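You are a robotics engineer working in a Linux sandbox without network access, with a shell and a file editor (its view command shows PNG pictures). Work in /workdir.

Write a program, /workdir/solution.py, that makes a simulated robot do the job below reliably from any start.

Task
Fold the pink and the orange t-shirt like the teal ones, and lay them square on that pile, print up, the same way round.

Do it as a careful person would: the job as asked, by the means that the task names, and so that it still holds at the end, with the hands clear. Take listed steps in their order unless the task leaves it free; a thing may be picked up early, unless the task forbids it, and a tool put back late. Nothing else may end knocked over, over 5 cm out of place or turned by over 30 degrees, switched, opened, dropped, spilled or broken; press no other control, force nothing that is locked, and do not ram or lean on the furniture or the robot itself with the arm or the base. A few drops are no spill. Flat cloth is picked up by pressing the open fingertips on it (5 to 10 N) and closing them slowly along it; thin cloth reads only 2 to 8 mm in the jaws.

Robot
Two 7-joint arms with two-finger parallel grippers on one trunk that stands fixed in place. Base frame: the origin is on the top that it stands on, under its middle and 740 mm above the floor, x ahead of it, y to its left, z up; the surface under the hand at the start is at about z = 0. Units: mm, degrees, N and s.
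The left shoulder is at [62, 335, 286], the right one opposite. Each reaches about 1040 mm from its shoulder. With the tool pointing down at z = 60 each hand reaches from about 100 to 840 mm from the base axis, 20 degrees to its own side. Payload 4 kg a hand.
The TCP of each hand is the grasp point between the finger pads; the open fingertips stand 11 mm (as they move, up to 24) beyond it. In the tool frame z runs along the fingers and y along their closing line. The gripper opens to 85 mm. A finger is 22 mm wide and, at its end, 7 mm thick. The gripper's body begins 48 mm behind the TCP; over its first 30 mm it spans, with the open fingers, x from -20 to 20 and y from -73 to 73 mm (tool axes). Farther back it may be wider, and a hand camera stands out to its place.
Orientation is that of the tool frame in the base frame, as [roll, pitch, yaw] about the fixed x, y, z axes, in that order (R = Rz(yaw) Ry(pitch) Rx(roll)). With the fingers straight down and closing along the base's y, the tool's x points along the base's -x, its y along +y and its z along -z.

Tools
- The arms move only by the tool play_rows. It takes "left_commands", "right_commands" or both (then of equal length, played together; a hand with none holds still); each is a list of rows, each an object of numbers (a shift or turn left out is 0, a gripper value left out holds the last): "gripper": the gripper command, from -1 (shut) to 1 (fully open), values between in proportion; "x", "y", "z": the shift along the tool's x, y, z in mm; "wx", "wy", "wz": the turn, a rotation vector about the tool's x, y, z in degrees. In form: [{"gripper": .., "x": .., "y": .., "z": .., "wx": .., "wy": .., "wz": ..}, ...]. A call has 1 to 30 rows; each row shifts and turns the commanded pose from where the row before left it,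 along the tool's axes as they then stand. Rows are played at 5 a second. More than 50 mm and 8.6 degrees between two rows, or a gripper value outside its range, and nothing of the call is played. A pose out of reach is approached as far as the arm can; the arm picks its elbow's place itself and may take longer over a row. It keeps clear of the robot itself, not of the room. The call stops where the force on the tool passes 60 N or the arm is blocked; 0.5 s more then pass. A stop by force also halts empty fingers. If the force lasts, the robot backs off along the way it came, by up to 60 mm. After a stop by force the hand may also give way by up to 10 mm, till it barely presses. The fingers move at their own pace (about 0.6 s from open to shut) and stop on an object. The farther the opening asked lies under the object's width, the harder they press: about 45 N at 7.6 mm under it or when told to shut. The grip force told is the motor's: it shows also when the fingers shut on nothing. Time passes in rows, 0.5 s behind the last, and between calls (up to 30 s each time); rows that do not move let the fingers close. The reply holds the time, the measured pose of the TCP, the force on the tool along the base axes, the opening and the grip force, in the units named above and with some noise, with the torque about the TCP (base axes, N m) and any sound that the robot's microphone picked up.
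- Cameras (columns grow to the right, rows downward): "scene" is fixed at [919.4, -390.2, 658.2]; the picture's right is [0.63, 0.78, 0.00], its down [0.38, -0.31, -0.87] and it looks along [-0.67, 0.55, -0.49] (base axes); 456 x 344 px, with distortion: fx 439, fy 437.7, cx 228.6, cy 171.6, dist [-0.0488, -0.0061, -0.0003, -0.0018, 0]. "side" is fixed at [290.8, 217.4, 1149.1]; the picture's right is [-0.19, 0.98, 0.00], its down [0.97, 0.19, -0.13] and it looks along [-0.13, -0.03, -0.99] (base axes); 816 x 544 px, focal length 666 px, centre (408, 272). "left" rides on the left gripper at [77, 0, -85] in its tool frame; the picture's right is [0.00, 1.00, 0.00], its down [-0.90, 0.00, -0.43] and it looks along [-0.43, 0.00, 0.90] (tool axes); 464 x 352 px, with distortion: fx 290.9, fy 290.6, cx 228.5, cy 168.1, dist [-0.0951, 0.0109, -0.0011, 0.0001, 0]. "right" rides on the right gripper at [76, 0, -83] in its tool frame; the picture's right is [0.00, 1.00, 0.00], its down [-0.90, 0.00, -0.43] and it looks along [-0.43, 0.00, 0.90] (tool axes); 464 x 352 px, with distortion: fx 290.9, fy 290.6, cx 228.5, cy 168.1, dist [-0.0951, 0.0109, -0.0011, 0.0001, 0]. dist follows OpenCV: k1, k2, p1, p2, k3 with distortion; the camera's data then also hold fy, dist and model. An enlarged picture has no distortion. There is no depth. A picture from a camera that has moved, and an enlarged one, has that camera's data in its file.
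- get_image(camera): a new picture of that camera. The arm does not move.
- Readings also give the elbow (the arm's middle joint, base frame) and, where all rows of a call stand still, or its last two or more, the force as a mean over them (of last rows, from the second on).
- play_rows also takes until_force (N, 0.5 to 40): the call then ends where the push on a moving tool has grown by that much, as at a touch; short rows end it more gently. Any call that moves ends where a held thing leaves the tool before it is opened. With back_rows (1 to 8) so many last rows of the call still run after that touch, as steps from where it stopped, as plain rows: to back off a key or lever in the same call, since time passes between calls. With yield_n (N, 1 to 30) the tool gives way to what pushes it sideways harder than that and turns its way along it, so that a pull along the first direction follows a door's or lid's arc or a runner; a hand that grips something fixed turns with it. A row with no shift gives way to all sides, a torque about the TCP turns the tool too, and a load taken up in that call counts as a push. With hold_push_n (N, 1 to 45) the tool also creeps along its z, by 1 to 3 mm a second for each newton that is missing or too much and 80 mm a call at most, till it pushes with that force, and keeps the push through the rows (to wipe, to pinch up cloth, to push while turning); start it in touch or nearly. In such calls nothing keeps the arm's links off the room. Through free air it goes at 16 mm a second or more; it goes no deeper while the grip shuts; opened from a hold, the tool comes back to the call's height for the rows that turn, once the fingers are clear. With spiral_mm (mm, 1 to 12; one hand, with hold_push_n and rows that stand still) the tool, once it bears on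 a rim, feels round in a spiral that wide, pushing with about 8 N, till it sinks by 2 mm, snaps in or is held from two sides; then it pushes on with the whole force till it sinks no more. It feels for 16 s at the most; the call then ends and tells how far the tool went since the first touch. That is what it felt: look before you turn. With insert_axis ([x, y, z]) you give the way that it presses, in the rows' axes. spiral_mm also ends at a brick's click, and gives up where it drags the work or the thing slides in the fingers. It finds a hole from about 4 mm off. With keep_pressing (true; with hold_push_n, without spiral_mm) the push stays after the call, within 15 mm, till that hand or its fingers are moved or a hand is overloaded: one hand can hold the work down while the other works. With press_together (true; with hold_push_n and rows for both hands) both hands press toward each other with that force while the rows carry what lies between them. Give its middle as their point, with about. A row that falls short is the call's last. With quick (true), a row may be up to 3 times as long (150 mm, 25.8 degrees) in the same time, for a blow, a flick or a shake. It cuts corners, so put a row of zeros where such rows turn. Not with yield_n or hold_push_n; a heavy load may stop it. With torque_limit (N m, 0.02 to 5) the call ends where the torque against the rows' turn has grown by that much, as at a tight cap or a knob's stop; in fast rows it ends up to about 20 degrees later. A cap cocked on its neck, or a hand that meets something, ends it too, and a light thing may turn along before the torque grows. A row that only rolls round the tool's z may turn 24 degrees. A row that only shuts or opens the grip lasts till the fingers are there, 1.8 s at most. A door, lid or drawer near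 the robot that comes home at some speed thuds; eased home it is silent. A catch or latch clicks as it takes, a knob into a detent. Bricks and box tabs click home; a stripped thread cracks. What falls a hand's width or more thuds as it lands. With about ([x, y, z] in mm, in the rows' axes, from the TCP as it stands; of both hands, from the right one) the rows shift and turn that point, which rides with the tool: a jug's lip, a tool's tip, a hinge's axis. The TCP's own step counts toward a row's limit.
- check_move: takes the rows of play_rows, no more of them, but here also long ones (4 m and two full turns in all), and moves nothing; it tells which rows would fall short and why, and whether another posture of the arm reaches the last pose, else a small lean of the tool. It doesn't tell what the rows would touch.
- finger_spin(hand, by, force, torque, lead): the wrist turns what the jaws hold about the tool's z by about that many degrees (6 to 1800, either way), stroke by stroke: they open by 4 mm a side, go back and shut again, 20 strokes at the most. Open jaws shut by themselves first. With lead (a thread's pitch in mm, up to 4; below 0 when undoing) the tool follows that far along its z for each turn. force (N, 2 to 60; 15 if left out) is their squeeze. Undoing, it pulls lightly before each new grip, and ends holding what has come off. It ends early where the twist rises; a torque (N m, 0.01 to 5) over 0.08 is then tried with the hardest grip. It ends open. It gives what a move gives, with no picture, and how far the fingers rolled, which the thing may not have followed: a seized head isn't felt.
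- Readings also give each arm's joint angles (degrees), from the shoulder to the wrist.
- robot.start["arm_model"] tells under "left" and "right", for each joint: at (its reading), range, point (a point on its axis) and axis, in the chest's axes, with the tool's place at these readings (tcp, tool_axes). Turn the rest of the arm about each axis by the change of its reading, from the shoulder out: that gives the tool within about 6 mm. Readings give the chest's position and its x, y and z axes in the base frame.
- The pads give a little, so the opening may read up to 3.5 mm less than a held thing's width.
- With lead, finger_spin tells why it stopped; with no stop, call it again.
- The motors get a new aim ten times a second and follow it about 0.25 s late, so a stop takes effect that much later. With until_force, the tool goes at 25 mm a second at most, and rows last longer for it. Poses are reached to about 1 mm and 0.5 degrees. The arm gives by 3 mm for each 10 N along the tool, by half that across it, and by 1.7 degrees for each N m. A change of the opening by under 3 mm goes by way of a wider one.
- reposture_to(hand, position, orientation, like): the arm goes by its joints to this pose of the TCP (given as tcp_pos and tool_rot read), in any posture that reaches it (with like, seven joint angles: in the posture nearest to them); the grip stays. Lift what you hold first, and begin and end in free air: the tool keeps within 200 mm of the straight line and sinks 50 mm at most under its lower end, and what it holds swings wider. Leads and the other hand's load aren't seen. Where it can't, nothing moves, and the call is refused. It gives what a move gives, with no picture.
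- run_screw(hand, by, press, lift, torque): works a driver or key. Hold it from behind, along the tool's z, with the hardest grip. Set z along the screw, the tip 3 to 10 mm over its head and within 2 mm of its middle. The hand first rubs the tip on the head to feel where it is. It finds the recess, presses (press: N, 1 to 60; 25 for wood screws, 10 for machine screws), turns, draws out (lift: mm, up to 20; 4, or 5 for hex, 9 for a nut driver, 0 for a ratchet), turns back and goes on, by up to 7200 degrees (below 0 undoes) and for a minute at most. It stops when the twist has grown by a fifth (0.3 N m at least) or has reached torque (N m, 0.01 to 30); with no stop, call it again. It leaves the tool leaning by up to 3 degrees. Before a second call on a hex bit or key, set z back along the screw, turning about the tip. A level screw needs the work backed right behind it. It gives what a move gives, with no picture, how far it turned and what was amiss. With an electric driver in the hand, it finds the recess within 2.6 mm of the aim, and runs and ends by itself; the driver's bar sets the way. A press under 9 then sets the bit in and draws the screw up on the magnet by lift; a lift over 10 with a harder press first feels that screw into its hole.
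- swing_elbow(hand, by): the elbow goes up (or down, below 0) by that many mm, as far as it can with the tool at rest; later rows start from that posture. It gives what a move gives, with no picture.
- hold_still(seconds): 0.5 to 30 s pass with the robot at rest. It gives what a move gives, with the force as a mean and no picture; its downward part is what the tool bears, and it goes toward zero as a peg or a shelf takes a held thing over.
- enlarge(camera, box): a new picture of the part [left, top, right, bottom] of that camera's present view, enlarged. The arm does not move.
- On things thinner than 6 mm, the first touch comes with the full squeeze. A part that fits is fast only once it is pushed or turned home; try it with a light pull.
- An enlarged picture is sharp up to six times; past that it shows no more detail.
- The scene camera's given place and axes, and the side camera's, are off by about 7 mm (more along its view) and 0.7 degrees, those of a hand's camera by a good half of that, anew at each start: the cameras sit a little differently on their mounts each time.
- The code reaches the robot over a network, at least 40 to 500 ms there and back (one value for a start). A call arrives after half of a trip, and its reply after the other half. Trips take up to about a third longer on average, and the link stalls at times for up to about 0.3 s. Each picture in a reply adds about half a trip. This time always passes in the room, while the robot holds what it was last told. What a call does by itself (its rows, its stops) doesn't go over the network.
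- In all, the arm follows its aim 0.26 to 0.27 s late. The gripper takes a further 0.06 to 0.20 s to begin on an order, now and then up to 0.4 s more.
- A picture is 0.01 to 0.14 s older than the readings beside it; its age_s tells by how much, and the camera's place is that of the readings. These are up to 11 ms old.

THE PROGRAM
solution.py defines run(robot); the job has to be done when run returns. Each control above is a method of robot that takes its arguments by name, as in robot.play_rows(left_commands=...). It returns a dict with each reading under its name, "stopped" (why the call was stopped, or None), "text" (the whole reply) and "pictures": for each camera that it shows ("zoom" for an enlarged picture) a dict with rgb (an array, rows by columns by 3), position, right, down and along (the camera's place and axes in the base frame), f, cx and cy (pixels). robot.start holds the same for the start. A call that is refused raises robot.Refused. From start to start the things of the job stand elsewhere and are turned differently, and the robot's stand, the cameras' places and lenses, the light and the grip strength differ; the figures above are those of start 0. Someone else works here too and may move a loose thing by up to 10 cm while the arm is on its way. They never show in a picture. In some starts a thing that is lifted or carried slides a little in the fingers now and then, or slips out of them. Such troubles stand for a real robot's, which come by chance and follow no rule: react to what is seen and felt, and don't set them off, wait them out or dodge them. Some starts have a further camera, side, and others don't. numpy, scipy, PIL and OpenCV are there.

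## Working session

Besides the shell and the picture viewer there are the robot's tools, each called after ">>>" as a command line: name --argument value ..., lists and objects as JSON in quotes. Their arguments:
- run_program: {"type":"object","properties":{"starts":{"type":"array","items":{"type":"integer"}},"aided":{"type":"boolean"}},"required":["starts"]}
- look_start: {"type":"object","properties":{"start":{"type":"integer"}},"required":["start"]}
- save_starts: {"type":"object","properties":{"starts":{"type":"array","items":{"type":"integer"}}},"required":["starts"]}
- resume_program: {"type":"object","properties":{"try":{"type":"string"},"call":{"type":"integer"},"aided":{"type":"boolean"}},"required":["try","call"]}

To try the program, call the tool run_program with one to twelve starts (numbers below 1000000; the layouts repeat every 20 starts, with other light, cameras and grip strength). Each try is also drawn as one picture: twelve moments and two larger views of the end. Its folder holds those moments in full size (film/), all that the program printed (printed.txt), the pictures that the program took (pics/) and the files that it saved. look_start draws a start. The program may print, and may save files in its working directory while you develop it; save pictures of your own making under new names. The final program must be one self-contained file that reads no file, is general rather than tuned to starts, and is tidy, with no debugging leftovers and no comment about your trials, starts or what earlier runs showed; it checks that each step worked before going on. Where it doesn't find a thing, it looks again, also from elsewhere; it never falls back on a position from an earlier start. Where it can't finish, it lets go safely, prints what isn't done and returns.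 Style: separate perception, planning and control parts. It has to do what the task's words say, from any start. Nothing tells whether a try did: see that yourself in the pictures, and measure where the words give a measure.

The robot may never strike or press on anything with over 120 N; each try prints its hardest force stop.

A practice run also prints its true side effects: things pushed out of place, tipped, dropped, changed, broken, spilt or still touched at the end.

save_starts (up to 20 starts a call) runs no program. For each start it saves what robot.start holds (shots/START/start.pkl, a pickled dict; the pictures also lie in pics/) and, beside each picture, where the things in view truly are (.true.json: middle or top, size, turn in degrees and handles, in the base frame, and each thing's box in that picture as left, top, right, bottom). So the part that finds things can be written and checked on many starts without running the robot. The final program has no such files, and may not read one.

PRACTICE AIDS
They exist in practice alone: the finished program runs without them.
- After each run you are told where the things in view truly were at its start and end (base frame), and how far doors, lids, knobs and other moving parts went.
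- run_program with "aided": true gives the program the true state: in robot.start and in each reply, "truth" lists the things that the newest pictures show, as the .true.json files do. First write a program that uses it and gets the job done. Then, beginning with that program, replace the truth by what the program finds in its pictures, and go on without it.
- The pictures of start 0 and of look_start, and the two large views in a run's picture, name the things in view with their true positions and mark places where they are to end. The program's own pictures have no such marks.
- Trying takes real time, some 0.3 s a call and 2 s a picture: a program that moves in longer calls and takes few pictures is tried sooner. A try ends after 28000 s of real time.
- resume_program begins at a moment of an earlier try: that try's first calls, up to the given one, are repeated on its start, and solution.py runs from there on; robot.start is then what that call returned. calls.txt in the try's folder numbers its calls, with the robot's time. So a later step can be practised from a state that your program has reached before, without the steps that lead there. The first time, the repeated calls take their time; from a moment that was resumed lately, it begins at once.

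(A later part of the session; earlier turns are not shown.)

```bash
cd /workdir && cp main.py main_v7.py && cp main.py solution.py && wc -l solution.py && python -c "import ast;ast.parse(open('solution.py').read())" && cat solution.py
```

```text
937 solution.py
"""Fold the pink and the orange t-shirt like the teal ones and lay them on that pile.

Each shirt is lifted by its hem corners and drawn over the table's front edge, so that it lies flat with
its print down. Its sides are folded in, its collar half is folded over its hem half, and both hands
carry it to the pile. Lengths are in mm and angles in degrees, in the robot's base frame.
"""
import cv2
import numpy as np
from scipy.spatial.transform import Rotation

SHIRTS = ("pink", "orange")
HANDS = ("left", "right")
SIDE = {"left": 1, "right": -1}
SHOULDER = {"left": np.array([60.0, 330.0, 286.0]), "right": np.array([60.0, -330.0, 286.0])}
UP = np.array([0.0, 0.0, 1.0])
TIP = 24.0                              # from the TCP to the shut fingertips
CAMERA = np.array([77.0, 0.0, -85.0])   # a hand's camera in its tool frame
BENCH = np.array([270.0, 0.0])          # the free table between the arms, where the shirts are folded
LOOKOUTS = ((300.0, 560.0), (270.0, -180.0), (270.0, 200.0), (270.0, -450.0))
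EMPTY = 1.4                             # jaws that read less hold no cloth
FIRM = 3.2                              # jaws that read less hold too few layers to carry a folded shirt
SHIRT_THICKNESS = 32.0                  # roughly, when folded
FOLD_LOOP = 9                           # cloth that the bend of a fold takes up
TRIES = 4


class Trouble(Exception):
    """A step went wrong; the message says how."""


# ------------------------------------------------------------------ geometry
def unit(deg):
    return np.array([np.cos(np.radians(deg)), np.sin(np.radians(deg))])


def heading(v):
    return float(np.degrees(np.arctan2(v[1], v[0])))


def wrap(deg):
    return (deg + 180.0) % 360.0 - 180.0


def at(xy, z):
    return np.array([xy[0], xy[1], z], float)


def distance(a, b):
    return float(np.linalg.norm(np.subtract(a, b)))


def middle_of(outline):
    return (outline.min(0) + outline.max(0)) / 2


def leant(rot, lean, toward):
    """The orientation `rot`, leant so that the fingers point toward that heading."""
    axis = np.cross(-UP, at(unit(toward), 0))
    return Rotation.from_rotvec(axis * np.radians(lean)).as_matrix() @ rot


def tool(yaw, lean=0.0, toward=0.0):
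    """Fingers down and the camera on the side `yaw`, then leant."""
    x = at(unit(yaw), 0)
    return leant(np.stack([x, np.cross(-UP, x), -UP], 1), lean, toward)


def blend(a, b, t):
    return a @ Rotation.from_rotvec(t * Rotation.from_matrix(a.T @ b).as_rotvec()).as_matrix()


class Pose:
    """Place and orientation of a TCP, with the jaws' opening if that is to change."""

    def __init__(self, pos, rot, width=None):
        self.pos, self.rot, self.width = np.asarray(pos, float), rot, width

    @staticmethod
    def by_tip(tip, rot, width=None):
        return Pose(np.asarray(tip, float) - TIP * rot[:, 2], rot, width)

    @property
    def tip(self):
        return self.pos + TIP * self.rot[:, 2]

    def moved(self, shift, width=None):
        return Pose(self.pos + shift, self.rot, width)


class Frame:
    """Plane axes on the table: u along `angle`, v to its left."""

    def __init__(self, origin, angle):
        self.origin, self.angle = np.asarray(origin, float), angle
        self.u, self.v = unit(angle), unit(angle + 90)

    def point(self, u, v):
        return self.origin + u * self.u + v * self.v

    def grid(self, us, vs):
        return np.array([self.point(u, v) for u in us for v in vs])

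    def local(self, points):
        return (np.asarray(points) - self.origin) @ np.stack([self.u, self.v], 1)


# ---------------------------------------------------------------- perception
def project(pic, points):
    """Columns and rows at which a picture shows these points."""
    d = points - pic["position"]
    depth = np.maximum(d @ np.asarray(pic["along"]), 1e-3)
    x, y = d @ np.asarray(pic["right"]) / depth, d @ np.asarray(pic["down"]) / depth
    hidden = x * x + y * y > 2.0
    x, y = np.where(hidden, 0, x), np.where(hidden, 0, y)
    r2 = x * x + y * y
    k1, k2, p1, p2, k3 = pic.get("dist", np.zeros(5))
    k = 1 + r2 * (k1 + r2 * (k2 + r2 * k3))
    col = pic["cx"] + pic["f"] * (x * k + 2 * p1 * x * y + p2 * (r2 + 2 * x * x))
    row = pic["cy"] + pic.get("fy", pic["f"]) * (y * k + p1 * (r2 + 2 * y * y) + 2 * p2 * x * y)
    return np.where(hidden, -1e4, col).astype(np.float32), np.where(hidden, -1e4, row).astype(np.float32)


class TopView:
    """A picture redrawn on the level plane `z`, one pixel to the millimetre, its colours balanced on the grey table."""
    CORNER = np.array([-200.0, -560.0])
    SHAPE = (740, 1480)
    # middle hue, hue range, least saturation, the two channels whose difference shows the colour, the least difference
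    COLOURS = {"pink": (330, 38, 0, 0, 1, 20), "orange": (26, 16, 0.36, 0, 2, 36), "teal": (180, 35, 0, 1, 0, 18)}
    LEAST_AREA = 15000

    def __init__(self, pic, z):
        self.pic, self.eye, self.z = pic, pic["position"], z
        grid = np.dstack([*np.indices(self.SHAPE), np.full(self.SHAPE, z)]) + at(self.CORNER, 0)
        smooth = cv2.GaussianBlur(cv2.remap(pic["rgb"], *project(pic, grid), cv2.INTER_LINEAR).astype(np.float32), (0, 0), 1.2)
        _, sat, val = cv2.split(cv2.cvtColor(smooth, cv2.COLOR_RGB2HSV))
        table = (sat < 0.2) & (val > 60) & (grid[..., 0] < 450)
        grey = np.median(smooth[table], 0) if table.any() else np.ones(3, np.float32)
        self.rgb = smooth * (grey.mean() / grey)
        self.hue, self.sat, self.val = cv2.split(cv2.cvtColor(self.rgb, cv2.COLOR_RGB2HSV))

    def pixel(self, xy):
        return np.clip(np.round(np.asarray(xy) - self.CORNER).astype(int), 0, np.array(self.SHAPE) - 1)

    def patch(self, xy, half):
        return cv2.getRectSubPix(self.rgb, (2 * half + 1,) * 2, tuple(map(float, self.pixel(xy)[::-1])))

    def mask(self, colour):
        hue, spread, sat, high, low, least = self.COLOURS[colour]
        strength = (self.rgb[..., high] - self.rgb[..., low]) * (abs(wrap(self.hue - hue)) < spread) * (self.sat > sat)
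        nearby = cv2.dilate(strength, np.ones((7, 7), np.uint8))
        mask = ((strength > least) & (strength > 0.4 * nearby)).astype(np.uint8)
        mask = cv2.morphologyEx(mask, cv2.MORPH_CLOSE, np.ones((3, 3), np.uint8))
        return cv2.morphologyEx(mask, cv2.MORPH_OPEN, np.ones((5, 5), np.uint8))

    def shows(self, colour, points):
        """For each of these points, whether it has the colour."""
        return self.mask(colour)[tuple(self.pixel(points).T)] > 0

    def shows_print(self, points):
        """For each of these points, whether it lies on one of the print's thin white lines."""
        pixels = tuple(self.pixel(points).T)
        lines = cv2.morphologyEx(self.rgb.min(2), cv2.MORPH_TOPHAT, np.ones((15, 15), np.uint8))
        return lines[pixels] > 0.13 * np.median(self.val[pixels])

    def outline(self, colour):
        """The outline of the largest patch of that colour, or None if no patch is large enough for a shirt."""
        contours = cv2.findContours(self.mask(colour), cv2.RETR_EXTERNAL, cv2.CHAIN_APPROX_NONE)[0]
        largest = max(contours, key=cv2.contourArea, default=None)
        if largest is None or cv2.contourArea(largest) < self.LEAST_AREA:
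            return None
        return largest[:, 0, ::-1] + self.CORNER

    def table_edge(self):
        """The x at which, ahead of the camera, the table gives way to the darker floor."""
        row, col = self.pixel(self.eye[:2])
        ahead = self.val[row:, max(col - 350, 0):col + 350]
        fall = np.median((ahead[:-4] - ahead[4:]) * (ahead[4:] > 8), 1)
        return self.eye[0] + (fall.argmax() + 2) * self.eye[2] / (self.eye[2] - self.z)


def shift_between(first, second, xy, half, search):
    """How far what lies about `xy` appears moved in the second view; no shift if the views don't match."""
    score = cv2.matchTemplate(second.patch(xy, half + search), first.patch(xy, half), cv2.TM_CCOEFF_NORMED)
    if score.max() < 0.6:
        return np.zeros(2)
    score = cv2.resize(score, None, fx=5, fy=5, interpolation=cv2.INTER_CUBIC)
    return (np.array(np.unravel_index(score.argmax(), score.shape)) - 2) / 5 - search


def height_at(first, second, xy):
    """The height of the surface about `xy`, from its parallax between two views from the same height."""
    base = (second.eye - first.eye)[:2]
    parallax = shift_between(first, second, xy, 55, 30) @ base / (base @ base)
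    return first.eye[2] - (first.eye[2] - first.z) / (1 - parallax)


def right_angles(outline, arm=35):
    """Outward corners of about 90 degrees: (point, heading of the outward bisector, misfit)."""
    n = len(outline)
    spin = np.sign(cv2.contourArea(outline.astype(np.float32), True))
    a, b = np.roll(outline, arm, 0) - outline, np.roll(outline, -arm, 0) - outline
    angle = np.degrees(np.arctan2(spin * (b[:, 0] * a[:, 1] - b[:, 1] * a[:, 0]), (a * b).sum(1))) % 360
    found = []
    for i in np.argsort(angle):
        if angle[i] <= 120 and all(min((i - j) % n, (j - i) % n) > arm for j in found):
            found.append(i)
    return [(outline[i], heading(-unit(heading(a[i])) - unit(heading(b[i]))), abs(angle[i] - 92)) for i in found]


def find_hem(outline):
    """The hem's two corners, each as (point, heading out of the hem), the one farther left first."""
    corners, fits = right_angles(outline), []
    for p, out_p, misfit_p in corners:
        for q, out_q, misfit_q in corners:
            frame = Frame((p + q) / 2, heading(p - q) - 90)
            span, depth = distance(p, q), frame.local(outline)[:, 0]
            skew = abs(wrap(out_p - 45 - frame.angle)) + abs(wrap(out_q + 45 - frame.angle))
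            if 200 < span < 360 and depth.max() < 60 and depth.min() < -200 and skew < 70:
                cost = skew + 0.5 * (misfit_p + misfit_q) + depth.max() + 0.3 * abs(span - 320)
                fits.append((cost, [(p, out_p - 45), (q, out_q + 45)]))
    if not fits:
        raise Trouble("its hem corners can't be made out")
    return sorted(min(fits, key=lambda fit: fit[0])[1], key=lambda corner: -corner[0][1])


def outermost(points, axis, sign, across, band=4):
    """How far an outline reaches along one axis, up or down, where its other coordinate is `across`."""
    off = abs(points[:, 1 - axis] - across)
    return sign * (sign * points[off <= off.min() + band, axis]).max()


class Shape:
    """A spread shirt's outline in axes along its straight sides: u from the hem, v from the middle line.

    The sides count as straight up to the share `straight` of the length.
    """

    def __init__(self, outline, straight=0.43):
        self.frame = Frame([0, 0], 0)
        for _ in range(3):
            self.points = self.frame.local(outline)
            near, far = np.percentile(self.points[:, 0], [8, 100])
            us = near + (far - near) * np.linspace(0.11, straight, 30)
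            lefts, rights = np.array([(self.side(u, 1), self.side(u, -1)) for u in us]).T
            slope, offset = np.polyfit(us, (lefts + rights) / 2, 1)
            self.frame = Frame(self.frame.point(near, offset + slope * near), self.frame.angle + heading((1, slope)))
        self.points = self.frame.local(outline)
        self.length, self.width, self.widest = self.points[:, 0].max(), np.median(lefts - rights), max(lefts - rights)

    def side(self, u, sign):
        """The v of the left (1) or right (-1) edge at u."""
        return outermost(self.points, 1, sign, u)

    def far_end(self, v):
        return outermost(self.points, 0, 1, v)


class Pack:
    """The rectangle of a folded shirt; u runs from its collar to its fold, toward which the print lies."""

    def __init__(self, view, outline):
        axes = Frame([0, 0], (cv2.minAreaRect(outline.astype(np.float32))[2] + 45) % 90 - 45)
        local = axes.local(outline)
        axes = Frame(axes.point(*middle_of(local)), axes.angle)
        grid = axes.grid(*(size * np.linspace(-0.38, 0.38, 60) for size in np.ptp(local, axis=0)))
        printed = axes.local(grid[view.shows_print(grid)])
        self.print_up = len(printed) > 0.025 * len(grid)
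        quarters = round(heading(np.median(printed, 0)) / 90) if self.print_up else 0
        self.frame = Frame(axes.origin, axes.angle + 90 * quarters)
        points = self.frame.local(outline)
        self.length, self.widest = np.ptp(points, axis=0)
        self.width = np.median([outermost(points, 1, 1, u) - outermost(points, 1, -1, u) for u in np.linspace(-0.35, 0.4) * self.length])
        self.collar_end, self.fold_end = (outermost(points, 0, sign, 0, 11) for sign in (-1, 1))
        self.left_side = outermost(points, 1, 1, self.collar_end + 60)

    def hem_stayed(self, view, colour):
        """Whether a view with the open end lifted still shows cloth at both of the hem's corners."""
        us = self.collar_end + np.arange(26, 50, 4)
        corners = (self.frame.grid(us, np.arange(-75, -44, 5)), self.frame.grid(us, self.left_side - np.arange(6, 25, 3)))
        return all(view.shows(colour, corner).mean() > 0.5 for corner in corners)


def hanging_area(pic, colour, middle):
    """How much cloth (square mm) a slanting view shows below the room that a pack held about `middle` takes up."""
    table = Frame(middle[:2], 0).grid(np.arange(-40, 121, 4), np.arange(-100, 101, 4))
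    heights = middle[2] + np.arange(-65, 41, 15)[:, None, None]
    sight = table + (pic["position"][:2] - table) * heights / pic["position"][2] - middle[:2]
    clear = (abs(sight) > (95, 100)).any(2).all(0)
    return 16 * (TopView(pic, 0).shows(colour, table) & clear).sum()


def hem_corner(view, colour, hem, v):
    """The corner of a strip's hem that is expected at `v` along the frame `hem`."""
    grid = hem.grid(np.arange(-40, 55, 2), v + np.arange(-50, 51, 2))
    cloth = hem.local(grid[view.shows(colour, grid)])
    if len(cloth) < 50:
        return hem.point(0, v)
    return hem.point(np.percentile(cloth[:, 0], 4), np.percentile(cloth[:, 1], 97 if v > 0 else 3))


# ------------------------------------------------------------------ planning
class Pinch:
    """A pinch over a cloth's edge: one fingertip `bite` inside it, the other outside.

    The inner finger bears on cloth that is `thick`. Beyond `ledge`, the table's front edge, the outer
    finger dips to get under cloth that hangs over.
    """

    def __init__(self, edge, outward, rot, bite, width, thick=2.0, ledge=np.inf):
        self.rot, self.width, self.thick, self.outward, self.ledge = rot, min(width, 80), thick, outward, ledge
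        self.edge, self.out = np.asarray(edge), unit(outward)
        self.spot = self.edge - bite * self.out
        self.deepen(max(self.spot[0] - ledge + 8, 0))

    def deepen(self, more):
        self.spot, self.width = self.spot - more * self.out, min(self.width + more, 80)

    def pose(self, height, width=None):
        """The inner fingertip over its spot, `height` higher than where the fingers touch down."""
< truncated lines 322-630 >
...kew on its mount."""
        views = [self.view_from(hand, view_pose(xy, yaw=yaw), 10) for yaw in (90.0, 0.0)]
        error = np.linalg.solve([[1, 1], [-1, 1]], shift_between(*views, xy, 110, 25))
        self.camera_error[hand] = view_pose(xy).rot.T @ at(error, 0)
        return self.view(hand, 10)

    def close_on(self, pinches):
        """Press the open fingertips on the cloth and close them along it, the inner one staying on its spot."""
        self.move({h: [p.pose(25)] for h, p in pinches.items()})
        self.move({h: [p.pose(8), p.pose(3)] for h, p in pinches.items()}, step=10)
        self.call("play_rows", **{h + "_commands": [{"z": 0.0}] * 2 for h in pinches}, hold_push_n=7)
        paths = {}
        for h, p in pinches.items():
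            off = self.pose(h).pos - p.pose(0).pos
            paths[h] = [p.pose(-1, width).moved(off, width) for width in np.linspace(p.width, 0, 9)[1:]]
        self.move(paths)

    def pinch(self, pinches):
        """Pinch, and again deeper with a hand that stays empty."""
        for _ in range(3):
            self.close_on(pinches)
            pinches = {h: p for h, p in pinches.items() if self.width(h) < EMPTY}
            if not pinches:
                return
            self.move({h: [self.pose(h).moved(3 * UP, 12), self.pose(h).moved(20 * UP, 20)] for h in pinches})
            for p in pinches.values():
                p.deepen(9)
        raise Trouble("the fingers caught no cloth")

    def check_held(self):
        for h in HANDS:
            if self.width(h) < EMPTY / 2:
                raise Trouble(f"it slipped from the {h} hand")

    def release(self):
        self.move({h: release_path(self.pose(h)) for h in HANDS}, step=20)

    def let_go(self, z):
        """Bring what the hands hold down to the height `z` over the table, open them and take them out of the way."""
        def set_down():
            held = [h for h in HANDS if self.width(h) < 12]
            tips = {h: self.pose(h).tip for h in held}
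            back = max([0] + [tip[0] - 380 for tip in tips.values() if tip[2] > 100])
            self.move({h: [self.pose(h).moved([-back, 0, min(z - tips[h][2], 0)])] for h in held}, step=30)

        for stage in (set_down, self.release, self.home):
            try:
                stage()
            except Trouble as trouble:
                print(f"While letting go: {trouble}.")


# ------------------------------------------------------------------- the job
class Sighting:
    def __init__(self, view, colour, outline):
        self.view, self.colour, self.outline = view, colour, outline

    def pack(self):
        return Pack(self.view, self.outline)


class Job:
    """The steps of the job, each checked by a look before the next begins."""

    def __init__(self, robot):
        self.arms = Arms(robot)
        self.places = {}                    # where each colour was last seen
        self.doubted = []                   # pinch spots at which a close look didn't show the expected edge
        self.ledge = None                   # x of the table's front edge
        self.model = None                   # the top teal shirt
        self.top = None                     # the pile's top shirt
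        self.top_colour = "teal"
        self.target = None                  # where a shirt lies square on the pile
        self.height = SHIRT_THICKNESS       # of the pile; a guess until it is measured
        self.heights = {}                   # its height with each colour on top

    def prepare(self):
        self.arms.home()
        for hand, xy in zip(HANDS, LOOKOUTS):
            view = self.arms.calibrate(hand, xy)
            self.arms.reposture(hand, rest_pose(hand))
            for colour in (*SHIRTS, "teal"):
                outline = view.outline(colour)
                if outline is not None:
                    self.places.setdefault(colour, middle_of(outline))
        self.ledge = view.table_edge()
        self.model = self.top = self.look_at_pile("teal")
        self.target = self.model.frame

    # Looking

    def look_from(self, xy, z, hand=None):
        hand = hand or ("left" if xy[1] > 100 else "right")
        self.arms.ready({h: rest_pose(h) for h in HANDS if h != hand and distance(self.arms.pose(h).pos, rest_pose(h).pos) > 20})
        return self.arms.view_from(hand, view_pose((np.clip(xy[0], 280, 330), xy[1])), z)

    def find(self, colour, z=5, hand=None):
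        """Look for a shirt where it was last seen, then from elsewhere, and at last from right above it."""
        for xy in ([self.places[colour]] if colour in self.places else []) + list(LOOKOUTS):
            view = self.look_from(xy, z, hand)
            outline, hand = view.outline(colour), None
            if outline is not None and abs(middle_of(outline)[1] - xy[1]) > 90:
                view = self.look_from(middle_of(outline), z)
                outline = view.outline(colour)
            if outline is not None:
                self.places[colour] = middle_of(outline)
                return Sighting(view, colour, outline)
        raise Trouble(f"the {colour} shirt is nowhere to be seen")

    def look_at_pile(self, colour):
        """Measure the pile's height and the rectangle of its top shirt."""
        for _ in range(3):
            if colour not in self.places:
                self.find(colour, self.height)
            xy = self.places.pop(colour)
            views = [self.arms.view_from("left", view_pose(xy + [ahead, 0], 440, lean=12), self.height) for ahead in (190, 50)]
            self.arms.reposture("left", rest_pose("left"))
            outline = views[1].outline(colour)
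            if outline is None:
                continue
            self.places[colour] = middle_of(outline)
            if distance(middle_of(outline), xy) < 60:
                self.heights[colour] = self.height = height_at(*views, middle_of(outline) + [25, 0])
                # The top shirt's rim lies halfway between its crown and the shirt under it.
                view = TopView(views[1].pic, np.mean(list(self.heights.values())[-2:]))
                outline = view.outline(colour)
                if outline is not None:
                    return Pack(view, outline)
        raise Trouble("the pile can't be made out")

    # Handling

    def grasp(self, colour, pinches, hover=80):
        """Go over the pinches' spots, see that the shirt still lies as it did, and pinch."""
        self.arms.move({h: [p.pose(hover)] for h, p in pinches.items()})
        for h, p in pinches.items():
            if all(distance(p.spot, spot) > 12 for spot in self.doubted) and not p.finds_edge(self.arms.view(h, 8), colour):
                self.doubted.append(p.spot)
                raise Trouble("it doesn't lie where it did")
        self.arms.pinch(pinches)

    def spread(self, seen):
        arms = self.arms
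        pinches = hem_pinches(find_hem(seen.outline))
        arms.ready({h: p.pose(160) for h, p in pinches.items()})
        self.grasp(seen.colour, pinches)
        arms.move(hang_paths({h: arms.pose(h) for h in HANDS}), step=38)
        self.places[seen.colour] = BENCH
        arms.check_held()
        arms.move(lay_paths(self.ledge), step=38)
        arms.release()
        arms.withdraw()

    def fold_side(self, seen, own, width, height):
        """Fold in the side next to the hand `own`, so that the shirt is left `width` wide."""
        arms, shape, s = self.arms, Shape(seen.outline), SIDE[own]
        other = HANDS[own == "left"]
        pinches = side_pinches(shape, own, other)
        arms.ready({own: Pose([420, s * 210, 180], tool(0)), other: Pose([220, -s * 30, 180], tool(0))})
        self.grasp(seen.colour, pinches)
        line = s * (width - shape.width / 2)
        arms.move({h: side_path(shape, p, arms.pose(h), line, height if h == own else 12) for h, p in pinches.items()})
        arms.release()
        arms.withdraw()

    def fold_in_half(self, seen):
        arms, strip = self.arms, Shape(seen.outline, 0.75)
        if strip.length < 1.75 * self.model.length:
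            raise Trouble("it lies neither open nor neatly folded")
        pinches = shoulder_pinches(strip, self.ledge)
        arms.ready({h: Pose([420, s * 150, 180], tool(75 * s)) for h, s in SIDE.items()})
        self.grasp(seen.colour, pinches)
        way = Halving(strip, pinches)
        arms.move(way.up, step=30)
        corners = [hem_corner(arms.view(h, 5), seen.colour, way.hem, s * strip.width / 2) for h, s in SIDE.items()]
        arms.move(way.down(corners), step=30)
        arms.move({h: stroke_path(arms.pose(h), way.hem.angle + 180, 15) for h in HANDS}, step=14)
        arms.withdraw()

    def secure_hem(self, colour, pack, pinch):
        """Lift the pack's open end a little to see that the hem comes along; if not, lay it back and pinch deeper."""
        arms = self.arms
        for tries_left in reversed(range(3)):
            down = arms.pose("left")
            if arms.width("left") >= FIRM or not tries_left:
                path = peek_path(down, pinch)
                arms.move({"left": path}, step=22)
                if not pack.hem_stayed(arms.view("left", 3), colour):
                    return
                arms.move({"left": [path[0], down]}, step=22)
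            arms.move({"left": stroke_path(down, pinch.outward, upright=12)}, step=14)
            if tries_left:
                pinch.deepen(9)
                arms.pinch({"left": pinch})
        raise Trouble("the fingers don't catch its hem")

    def leave_pack(self, angle):
        self.arms.move({"left": stroke_path(self.arms.pose("left"), angle + 180, upright=12),
                        "right": stroke_path(self.arms.pose("right"), angle)}, step=14)

    def carry(self, seen, strip_length):
        arms, pack = self.arms, seen.pack()
        self.follow_pile()
        pinches = pack_pinches(pack, strip_length, self.ledge)
        arms.ready({"left": Pose([240, 50, 170], tool(75)), "right": Pose([430, -130, 170], tool(80, 25, 100))})
        self.grasp(seen.colour, pinches)
        self.secure_hem(seen.colour, pack, pinches["left"])
        way = Carry(pack, pinches, self.target, self.height)
        arms.move(way.lift, step=22)
        if hanging_area(arms.picture("scene"), seen.colour, np.mean([arms.pose(h).tip for h in HANDS], 0)) > 1500:
            arms.move(way.back, step=18)
            self.leave_pack(0)
            raise Trouble("its hem slipped from the fingers")
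        for leg in way.legs:
            arms.check_held()
            arms.move(leg, step=35)
            arms.raise_elbow("left")
        self.places[seen.colour] = self.target.origin
        arms.move(way.lower, step=14)
        self.leave_pack(self.target.angle)
        arms.move({"right": way.leave})

    def follow_pile(self):
        """Look at the pile anew, and let the target go along if it has been moved."""
        before, now = self.top, self.look_at_pile(self.top_colour)
        same_shape = now.print_up and distance((before.length, before.width), (now.length, now.width)) < 15
        if same_shape and distance(before.frame.origin, now.frame.origin) > 8:
            self.target = Frame(now.frame.point(*before.frame.local(self.target.origin)),
                                self.target.angle + now.frame.angle - before.frame.angle)
        self.top = now

    def let_go(self):
        self.arms.let_go(self.height + 30)

    # Checking

    def until(self, state, is_done, step, seen, z=5, hand=None):
        """Do a step and look, until the shirt is in that state."""
        for _ in range(TRIES):
            if is_done(seen):
                break
            try:
                step(seen)
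            except Trouble as trouble:
                print(f"The {seen.colour} shirt: {trouble}.")
                self.let_go()
            seen = self.find(seen.colour, z, hand)
        if not is_done(seen):
            raise Trouble(f"it could not be {state}")
        print(f"The {seen.colour} shirt is {state}.")
        return seen

    def is_flat(self, seen):
        shape = Shape(seen.outline)
        return (shape.length > 1.8 * self.model.length and shape.width > 1.6 * self.model.width
                and abs(shape.frame.angle) < 20 and abs(shape.frame.origin[1]) < 110)

    def is_packed(self, seen):
        pack = seen.pack()
        return (pack.print_up and abs(wrap(pack.frame.angle - self.target.angle)) < 30
                and 0.85 < pack.length / self.model.length < 1.25 and pack.widest < 1.4 * self.model.width)

    def fold(self, colour):
        """Returns the folded shirt as seen, and its length before the last fold."""
        seen = self.until("spread flat", self.is_flat, self.spread, self.find(colour))
        narrow = self.model.width
        for hand, width, height in (("left", (Shape(seen.outline).width + narrow) / 2, 14), ("right", narrow, 24)):
            seen = self.until(f"folded in at the {hand}", lambda now: Shape(now.outline).widest < width + 35,
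                              lambda now: self.fold_side(now, hand, width, height), seen, z=8)
        length = Shape(seen.outline, 0.75).length
        return self.until("folded in half", self.is_packed, self.fold_in_half, seen, z=18, hand="left"), length

    def stack(self, seen, strip_length):
        colour = seen.colour
        for tries_left in reversed(range(TRIES)):
            try:
                self.carry(seen, strip_length)
                break
            except Trouble as trouble:
                print(f"The {colour} shirt: {trouble}.")
                self.let_go()
                seen = self.find(colour, 18)
                if distance(self.places[colour], self.target.origin) < self.model.length:
                    break
                if not tries_left or not self.is_packed(seen):
                    raise Trouble("it could not be carried to the pile") from None
        self.height += SHIRT_THICKNESS
        self.top, self.top_colour = self.look_at_pile(colour), colour
        self.report(colour, self.top)

    def report(self, colour, pack):
        model = self.model
        off, turn = distance(pack.frame.origin, self.target.origin), wrap(pack.frame.angle - self.target.angle)
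        square = (pack.print_up and off < 25 and abs(turn) < 12
                  and abs(pack.length / model.length - 1) < 0.15 and abs(pack.widest / model.widest - 1) < 0.15)
        print(f"{'Done:' if square else 'Not done squarely:'} the {colour} shirt lies on the pile, "
              f"{pack.length:.0f} x {pack.width:.0f} mm (the teal one: {model.length:.0f} x {model.width:.0f}), "
              f"{off:.0f} mm off its middle and turned by {turn:.0f} degrees.")


def run(robot):
    job, waiting = Job(robot), list(SHIRTS)
    try:
        job.prepare()
        while waiting:
            job.stack(*job.fold(waiting[0]))
            waiting.pop(0)
    except Trouble as trouble:
        job.let_go()
        print(f"Not done: the {' and the '.join(waiting)} shirt, as {trouble}.")
```

>>> run_program --starts '[100,101,102,103,104,105,106,107,108,109,110,112]' --aided false

```text
start 100: the program ran to its end; ended at 577 s after 235 calls; force stops 0; side effects: none; picture: runs/024_start100/film.png
truly, at the start (base frame, mm): pink t-shirt middle [233.0, -104.0, 9.0]; orange t-shirt middle [259.0, 602.0, 9.0]
truly, at the end (base frame, mm): pink t-shirt middle [24.0, 545.0, 57.0]; orange t-shirt middle [21.0, 535.0, 88.0]
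The pink shirt is spread flat.
The pink shirt is folded in at the left.
The pink shirt is folded in at the right.
The pink shirt is folded in half.
Done: the pink shirt lies on the pile, 215 x 163 mm (the teal one: 218 x 179), 2 mm off its middle and turned by -5 degrees.
The orange shirt is spread flat.
The orange shirt is folded in at the left.
The orange shirt is folded in at the right.
The orange shirt is folded in half.
Done: the orange shirt lies on the pile, 203 x 163 mm (the teal one: 218 x 179), 9 mm off its middle and turned by -4 degrees.

start 101: the program ran to its end; ended at 602 s after 240 calls; force stops 0; side effects: none; picture: runs/024_start101/film.png
truly, at the start (base frame, mm): pink t-shirt middle [267.0, -198.0, 9.0]; orange t-shirt middle [259.0, 602.0, 9.0]
truly, at the end (base frame, mm): pink t-shirt middle [15.0, 543.0, 55.0]; orange t-shirt middle [22.0, 543.0, 83.0]
The pink shirt is spread flat.
The pink shirt is folded in at the left.
The pink shirt is folded in at the right.
The pink shirt is folded in half.
Done: the pink shirt lies on the pile, 226 x 177 mm (the teal one: 219 x 180), 11 mm off its middle and turned by -5 degrees.
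The orange shirt is spread flat.
The orange shirt is folded in at the left.
The orange shirt is folded in at the right.
The orange shirt is folded in half.
Done: the orange shirt lies on the pile, 215 x 170 mm (the teal one: 219 x 180), 2 mm off its middle and turned by -8 degrees.

start 102: the program ran to its end; ended at 557 s after 235 calls; force stops 0; side effects: none; picture: runs/024_start102/film.png
truly, at the start (base frame, mm): pink t-shirt middle [249.0, -172.0, 9.0]; orange t-shirt middle [260.0, 602.0, 9.0]
truly, at the end (base frame, mm): pink t-shirt middle [19.0, 537.0, 55.0]; orange t-shirt middle [22.0, 546.0, 83.0]
The pink shirt is spread flat.
The pink shirt is folded in at the left.
The pink shirt is folded in at the right.
The pink shirt is folded in half.
Done: the pink shirt lies on the pile, 217 x 169 mm (the teal one: 218 x 179), 6 mm off its middle and turned by -7 degrees.
The orange shirt is spread flat.
The orange shirt is folded in at the left.
The orange shirt is folded in at the right.
The orange shirt is folded in half.
Done: the orange shirt lies on the pile, 208 x 176 mm (the teal one: 218 x 179), 3 mm off its middle and turned by -7 degrees.

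start 103: the program ran to its end; ended at 463 s after 188 calls; force stops 0; side effects: shirt orange on the floor; picture: runs/024_start103/film.png
truly, at the start (base frame, mm): pink t-shirt middle [263.0, -210.0, 9.0]; orange t-shirt middle [260.0, 602.0, 9.0]
truly, at the end (base frame, mm): pink t-shirt middle [21.0, 544.0, 57.0]; orange t-shirt middle [496.0, 18.0, -722.0]
The pink shirt is spread flat.
The pink shirt is folded in at the left.
The pink shirt is folded in at the right.
The pink shirt is folded in half.
Done: the pink shirt lies on the pile, 226 x 165 mm (the teal one: 218 x 177), 2 mm off its middle and turned by -3 degrees.
The orange shirt: stopped in row 20 (right hand): the held thing left the tool; the commanded pose is now the measured one.
The orange shirt: its hem corners can't be made out.
The orange shirt: its hem corners can't be made out.
The orange shirt: its hem corners can't be made out.
Not done: the orange shirt, as it could not be spread flat.

start 104: the program ran to its end; ended at 672 s after 252 calls; force stops 0; side effects: none; picture: runs/024_start104/film.png
truly, at the start (base frame, mm): pink t-shirt middle [272.0, -194.0, 9.0]; orange t-shirt middle [260.0, 602.0, 9.0]
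truly, at the end (base frame, mm): pink t-shirt middle [22.0, 541.0, 55.0]; orange t-shirt middle [26.0, 542.0, 84.0]
The pink shirt is spread flat.
The pink shirt is folded in at the left.
The pink shirt is folded in at the right.
The pink shirt is folded in half.
Done: the pink shirt lies on the pile, 222 x 172 mm (the teal one: 219 x 180), 4 mm off its middle and turned by -2 degrees.
The orange shirt is spread flat.
The orange shirt is folded in at the left.
The orange shirt is folded in at the right.
The orange shirt is folded in half.
The orange shirt: it doesn't lie where it did.
Done: the orange shirt lies on the pile, 220 x 169 mm (the teal one: 219 x 180), 4 mm off its middle and turned by -3 degrees.

start 105: the program ran to its end; ended at 612 s after 235 calls; force stops 0; side effects: none; picture: runs/024_start105/film.png
truly, at the start (base frame, mm): pink t-shirt middle [251.0, -142.0, 9.0]; orange t-shirt middle [259.0, 602.0, 9.0]
truly, at the end (base frame, mm): pink t-shirt middle [22.0, 541.0, 54.0]; orange t-shirt middle [21.0, 538.0, 82.0]
The pink shirt is spread flat.
The pink shirt is folded in at the left.
The pink shirt is folded in at the right.
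The pink shirt is folded in half.
Done: the pink shirt lies on the pile, 222 x 174 mm (the teal one: 218 x 179), 0 mm off its middle and turned by -6 degrees.
The orange shirt is spread flat.
The orange shirt is folded in at the left.
The orange shirt is folded in at the right.
The orange shirt is folded in half.
Done: the orange shirt lies on the pile, 214 x 177 mm (the teal one: 218 x 179), 5 mm off its middle and turned by -4 degrees.

start 106: the program ran to its end; ended at 562 s after 235 calls; force stops 0; side effects: none; picture: runs/024_start106/film.png
truly, at the start (base frame, mm): pink t-shirt middle [285.0, -200.0, 9.0]; orange t-shirt middle [259.0, 602.0, 9.0]
truly, at the end (base frame, mm): pink t-shirt middle [22.0, 537.0, 55.0]; orange t-shirt middle [25.0, 543.0, 84.0]
The pink shirt is spread flat.
The pink shirt is folded in at the left.
The pink shirt is folded in at the right.
The pink shirt is folded in half.
Done: the pink shirt lies on the pile, 218 x 171 mm (the teal one: 219 x 180), 8 mm off its middle and turned by -1 degrees.
The orange shirt is spread flat.
The orange shirt is folded in at the left.
The orange shirt is folded in at the right.
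The orange shirt is folded in half.
Done: the orange shirt lies on the pile, 212 x 169 mm (the teal one: 219 x 180), 8 mm off its middle and turned by -4 degrees.

start 107: the program ran to its end; ended at 765 s after 263 calls; force stops 0; side effects: none; picture: runs/024_start107/film.png
truly, at the start (base frame, mm): pink t-shirt middle [295.0, -213.0, 9.0]; orange t-shirt middle [259.0, 602.0, 9.0]
truly, at the end (base frame, mm): pink t-shirt middle [20.0, 537.0, 54.0]; orange t-shirt middle [15.0, 547.0, 84.0]
The pink shirt is spread flat.
The pink shirt is folded in at the left.
The pink shirt is folded in at the right.
The pink shirt is folded in half.
Done: the pink shirt lies on the pile, 216 x 170 mm (the teal one: 218 x 178), 8 mm off its middle and turned by -2 degrees.
The orange shirt is spread flat.
The orange shirt is folded in at the left.
The orange shirt is folded in at the right.
The orange shirt is folded in half.
The orange shirt: its hem slipped from the fingers.
Done: the orange shirt lies on the pile, 238 x 176 mm (the teal one: 218 x 178), 7 mm off its middle and turned by 9 degrees.

start 108: the program ran to its end; ended at 607 s after 235 calls; force stops 0; side effects: none; picture: runs/024_start108/film.png
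truly, at the start (base frame, mm): pink t-shirt middle [267.0, -206.0, 9.0]; orange t-shirt middle [259.0, 602.0, 9.0]
truly, at the end (base frame, mm): pink t-shirt middle [19.0, 537.0, 55.0]; orange t-shirt middle [23.0, 547.0, 84.0]
The pink shirt is spread flat.
The pink shirt is folded in at the left.
The pink shirt is folded in at the right.
The pink shirt is folded in half.
Done: the pink shirt lies on the pile, 219 x 173 mm (the teal one: 219 x 179), 6 mm off its middle and turned by -6 degrees.
The orange shirt is spread flat.
The orange shirt is folded in at the left.
The orange shirt is folded in at the right.
The orange shirt is folded in half.
Done: the orange shirt lies on the pile, 220 x 164 mm (the teal one: 219 x 179), 1 mm off its middle and turned by -2 degrees.

start 109: the program ran to its end; ended at 564 s after 235 calls; force stops 0; side effects: none; picture: runs/024_start109/film.png
truly, at the start (base frame, mm): pink t-shirt middle [258.0, -166.0, 9.0]; orange t-shirt middle [259.0, 602.0, 9.0]
truly, at the end (base frame, mm): pink t-shirt middle [24.0, 544.0, 54.0]; orange t-shirt middle [22.0, 545.0, 82.0]
The pink shirt is spread flat.
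The pink shirt is folded in at the left.
The pink shirt is folded in at the right.
The pink shirt is folded in half.
Done: the pink shirt lies on the pile, 222 x 176 mm (the teal one: 219 x 180), 4 mm off its middle and turned by -9 degrees.
The orange shirt is spread flat.
The orange shirt is folded in at the left.
The orange shirt is folded in at the right.
The orange shirt is folded in half.
Done: the orange shirt lies on the pile, 209 x 174 mm (the teal one: 219 x 180), 3 mm off its middle and turned by -2 degrees.

start 110: the program ran to its end; ended at 660 s after 235 calls; force stops 0; side effects: none; picture: runs/024_start110/film.png
truly, at the start (base frame, mm): pink t-shirt middle [245.0, -183.0, 9.0]; orange t-shirt middle [259.0, 602.0, 9.0]
truly, at the end (base frame, mm): pink t-shirt middle [25.0, 548.0, 55.0]; orange t-shirt middle [29.0, 547.0, 86.0]
The pink shirt is spread flat.
The pink shirt is folded in at the left.
The pink shirt is folded in at the right.
The pink shirt is folded in half.
Done: the pink shirt lies on the pile, 218 x 177 mm (the teal one: 218 x 179), 9 mm off its middle and turned by -4 degrees.
The orange shirt is spread flat.
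The orange shirt is folded in at the left.
The orange shirt is folded in at the right.
The orange shirt is folded in half.
Done: the orange shirt lies on the pile, 208 x 170 mm (the teal one: 218 x 179), 9 mm off its middle and turned by -6 degrees.

start 112: the program ran to its end; ended at 574 s after 237 calls; force stops 0; side effects: none; picture: runs/024_start112/film.png
truly, at the start (base frame, mm): pink t-shirt middle [247.0, -192.0, 9.0]; orange t-shirt middle [260.0, 552.0, 9.0]
truly, at the end (base frame, mm): pink t-shirt middle [16.0, 490.0, 54.0]; orange t-shirt middle [18.0, 495.0, 82.0]
The pink shirt is spread flat.
The pink shirt is folded in at the left.
The pink shirt is folded in at the right.
The pink shirt is folded in half.
Done: the pink shirt lies on the pile, 225 x 169 mm (the teal one: 219 x 178), 5 mm off its middle and turned by -3 degrees.
The orange shirt is spread flat.
The orange shirt is folded in at the left.
The orange shirt is folded in at the right.
The orange shirt: the left hand can't reach its place.
The orange shirt is folded in half.
Done: the orange shirt lies on the pile, 220 x 163 mm (the teal one: 219 x 178), 5 mm off its middle and turned by -2 degrees.
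```

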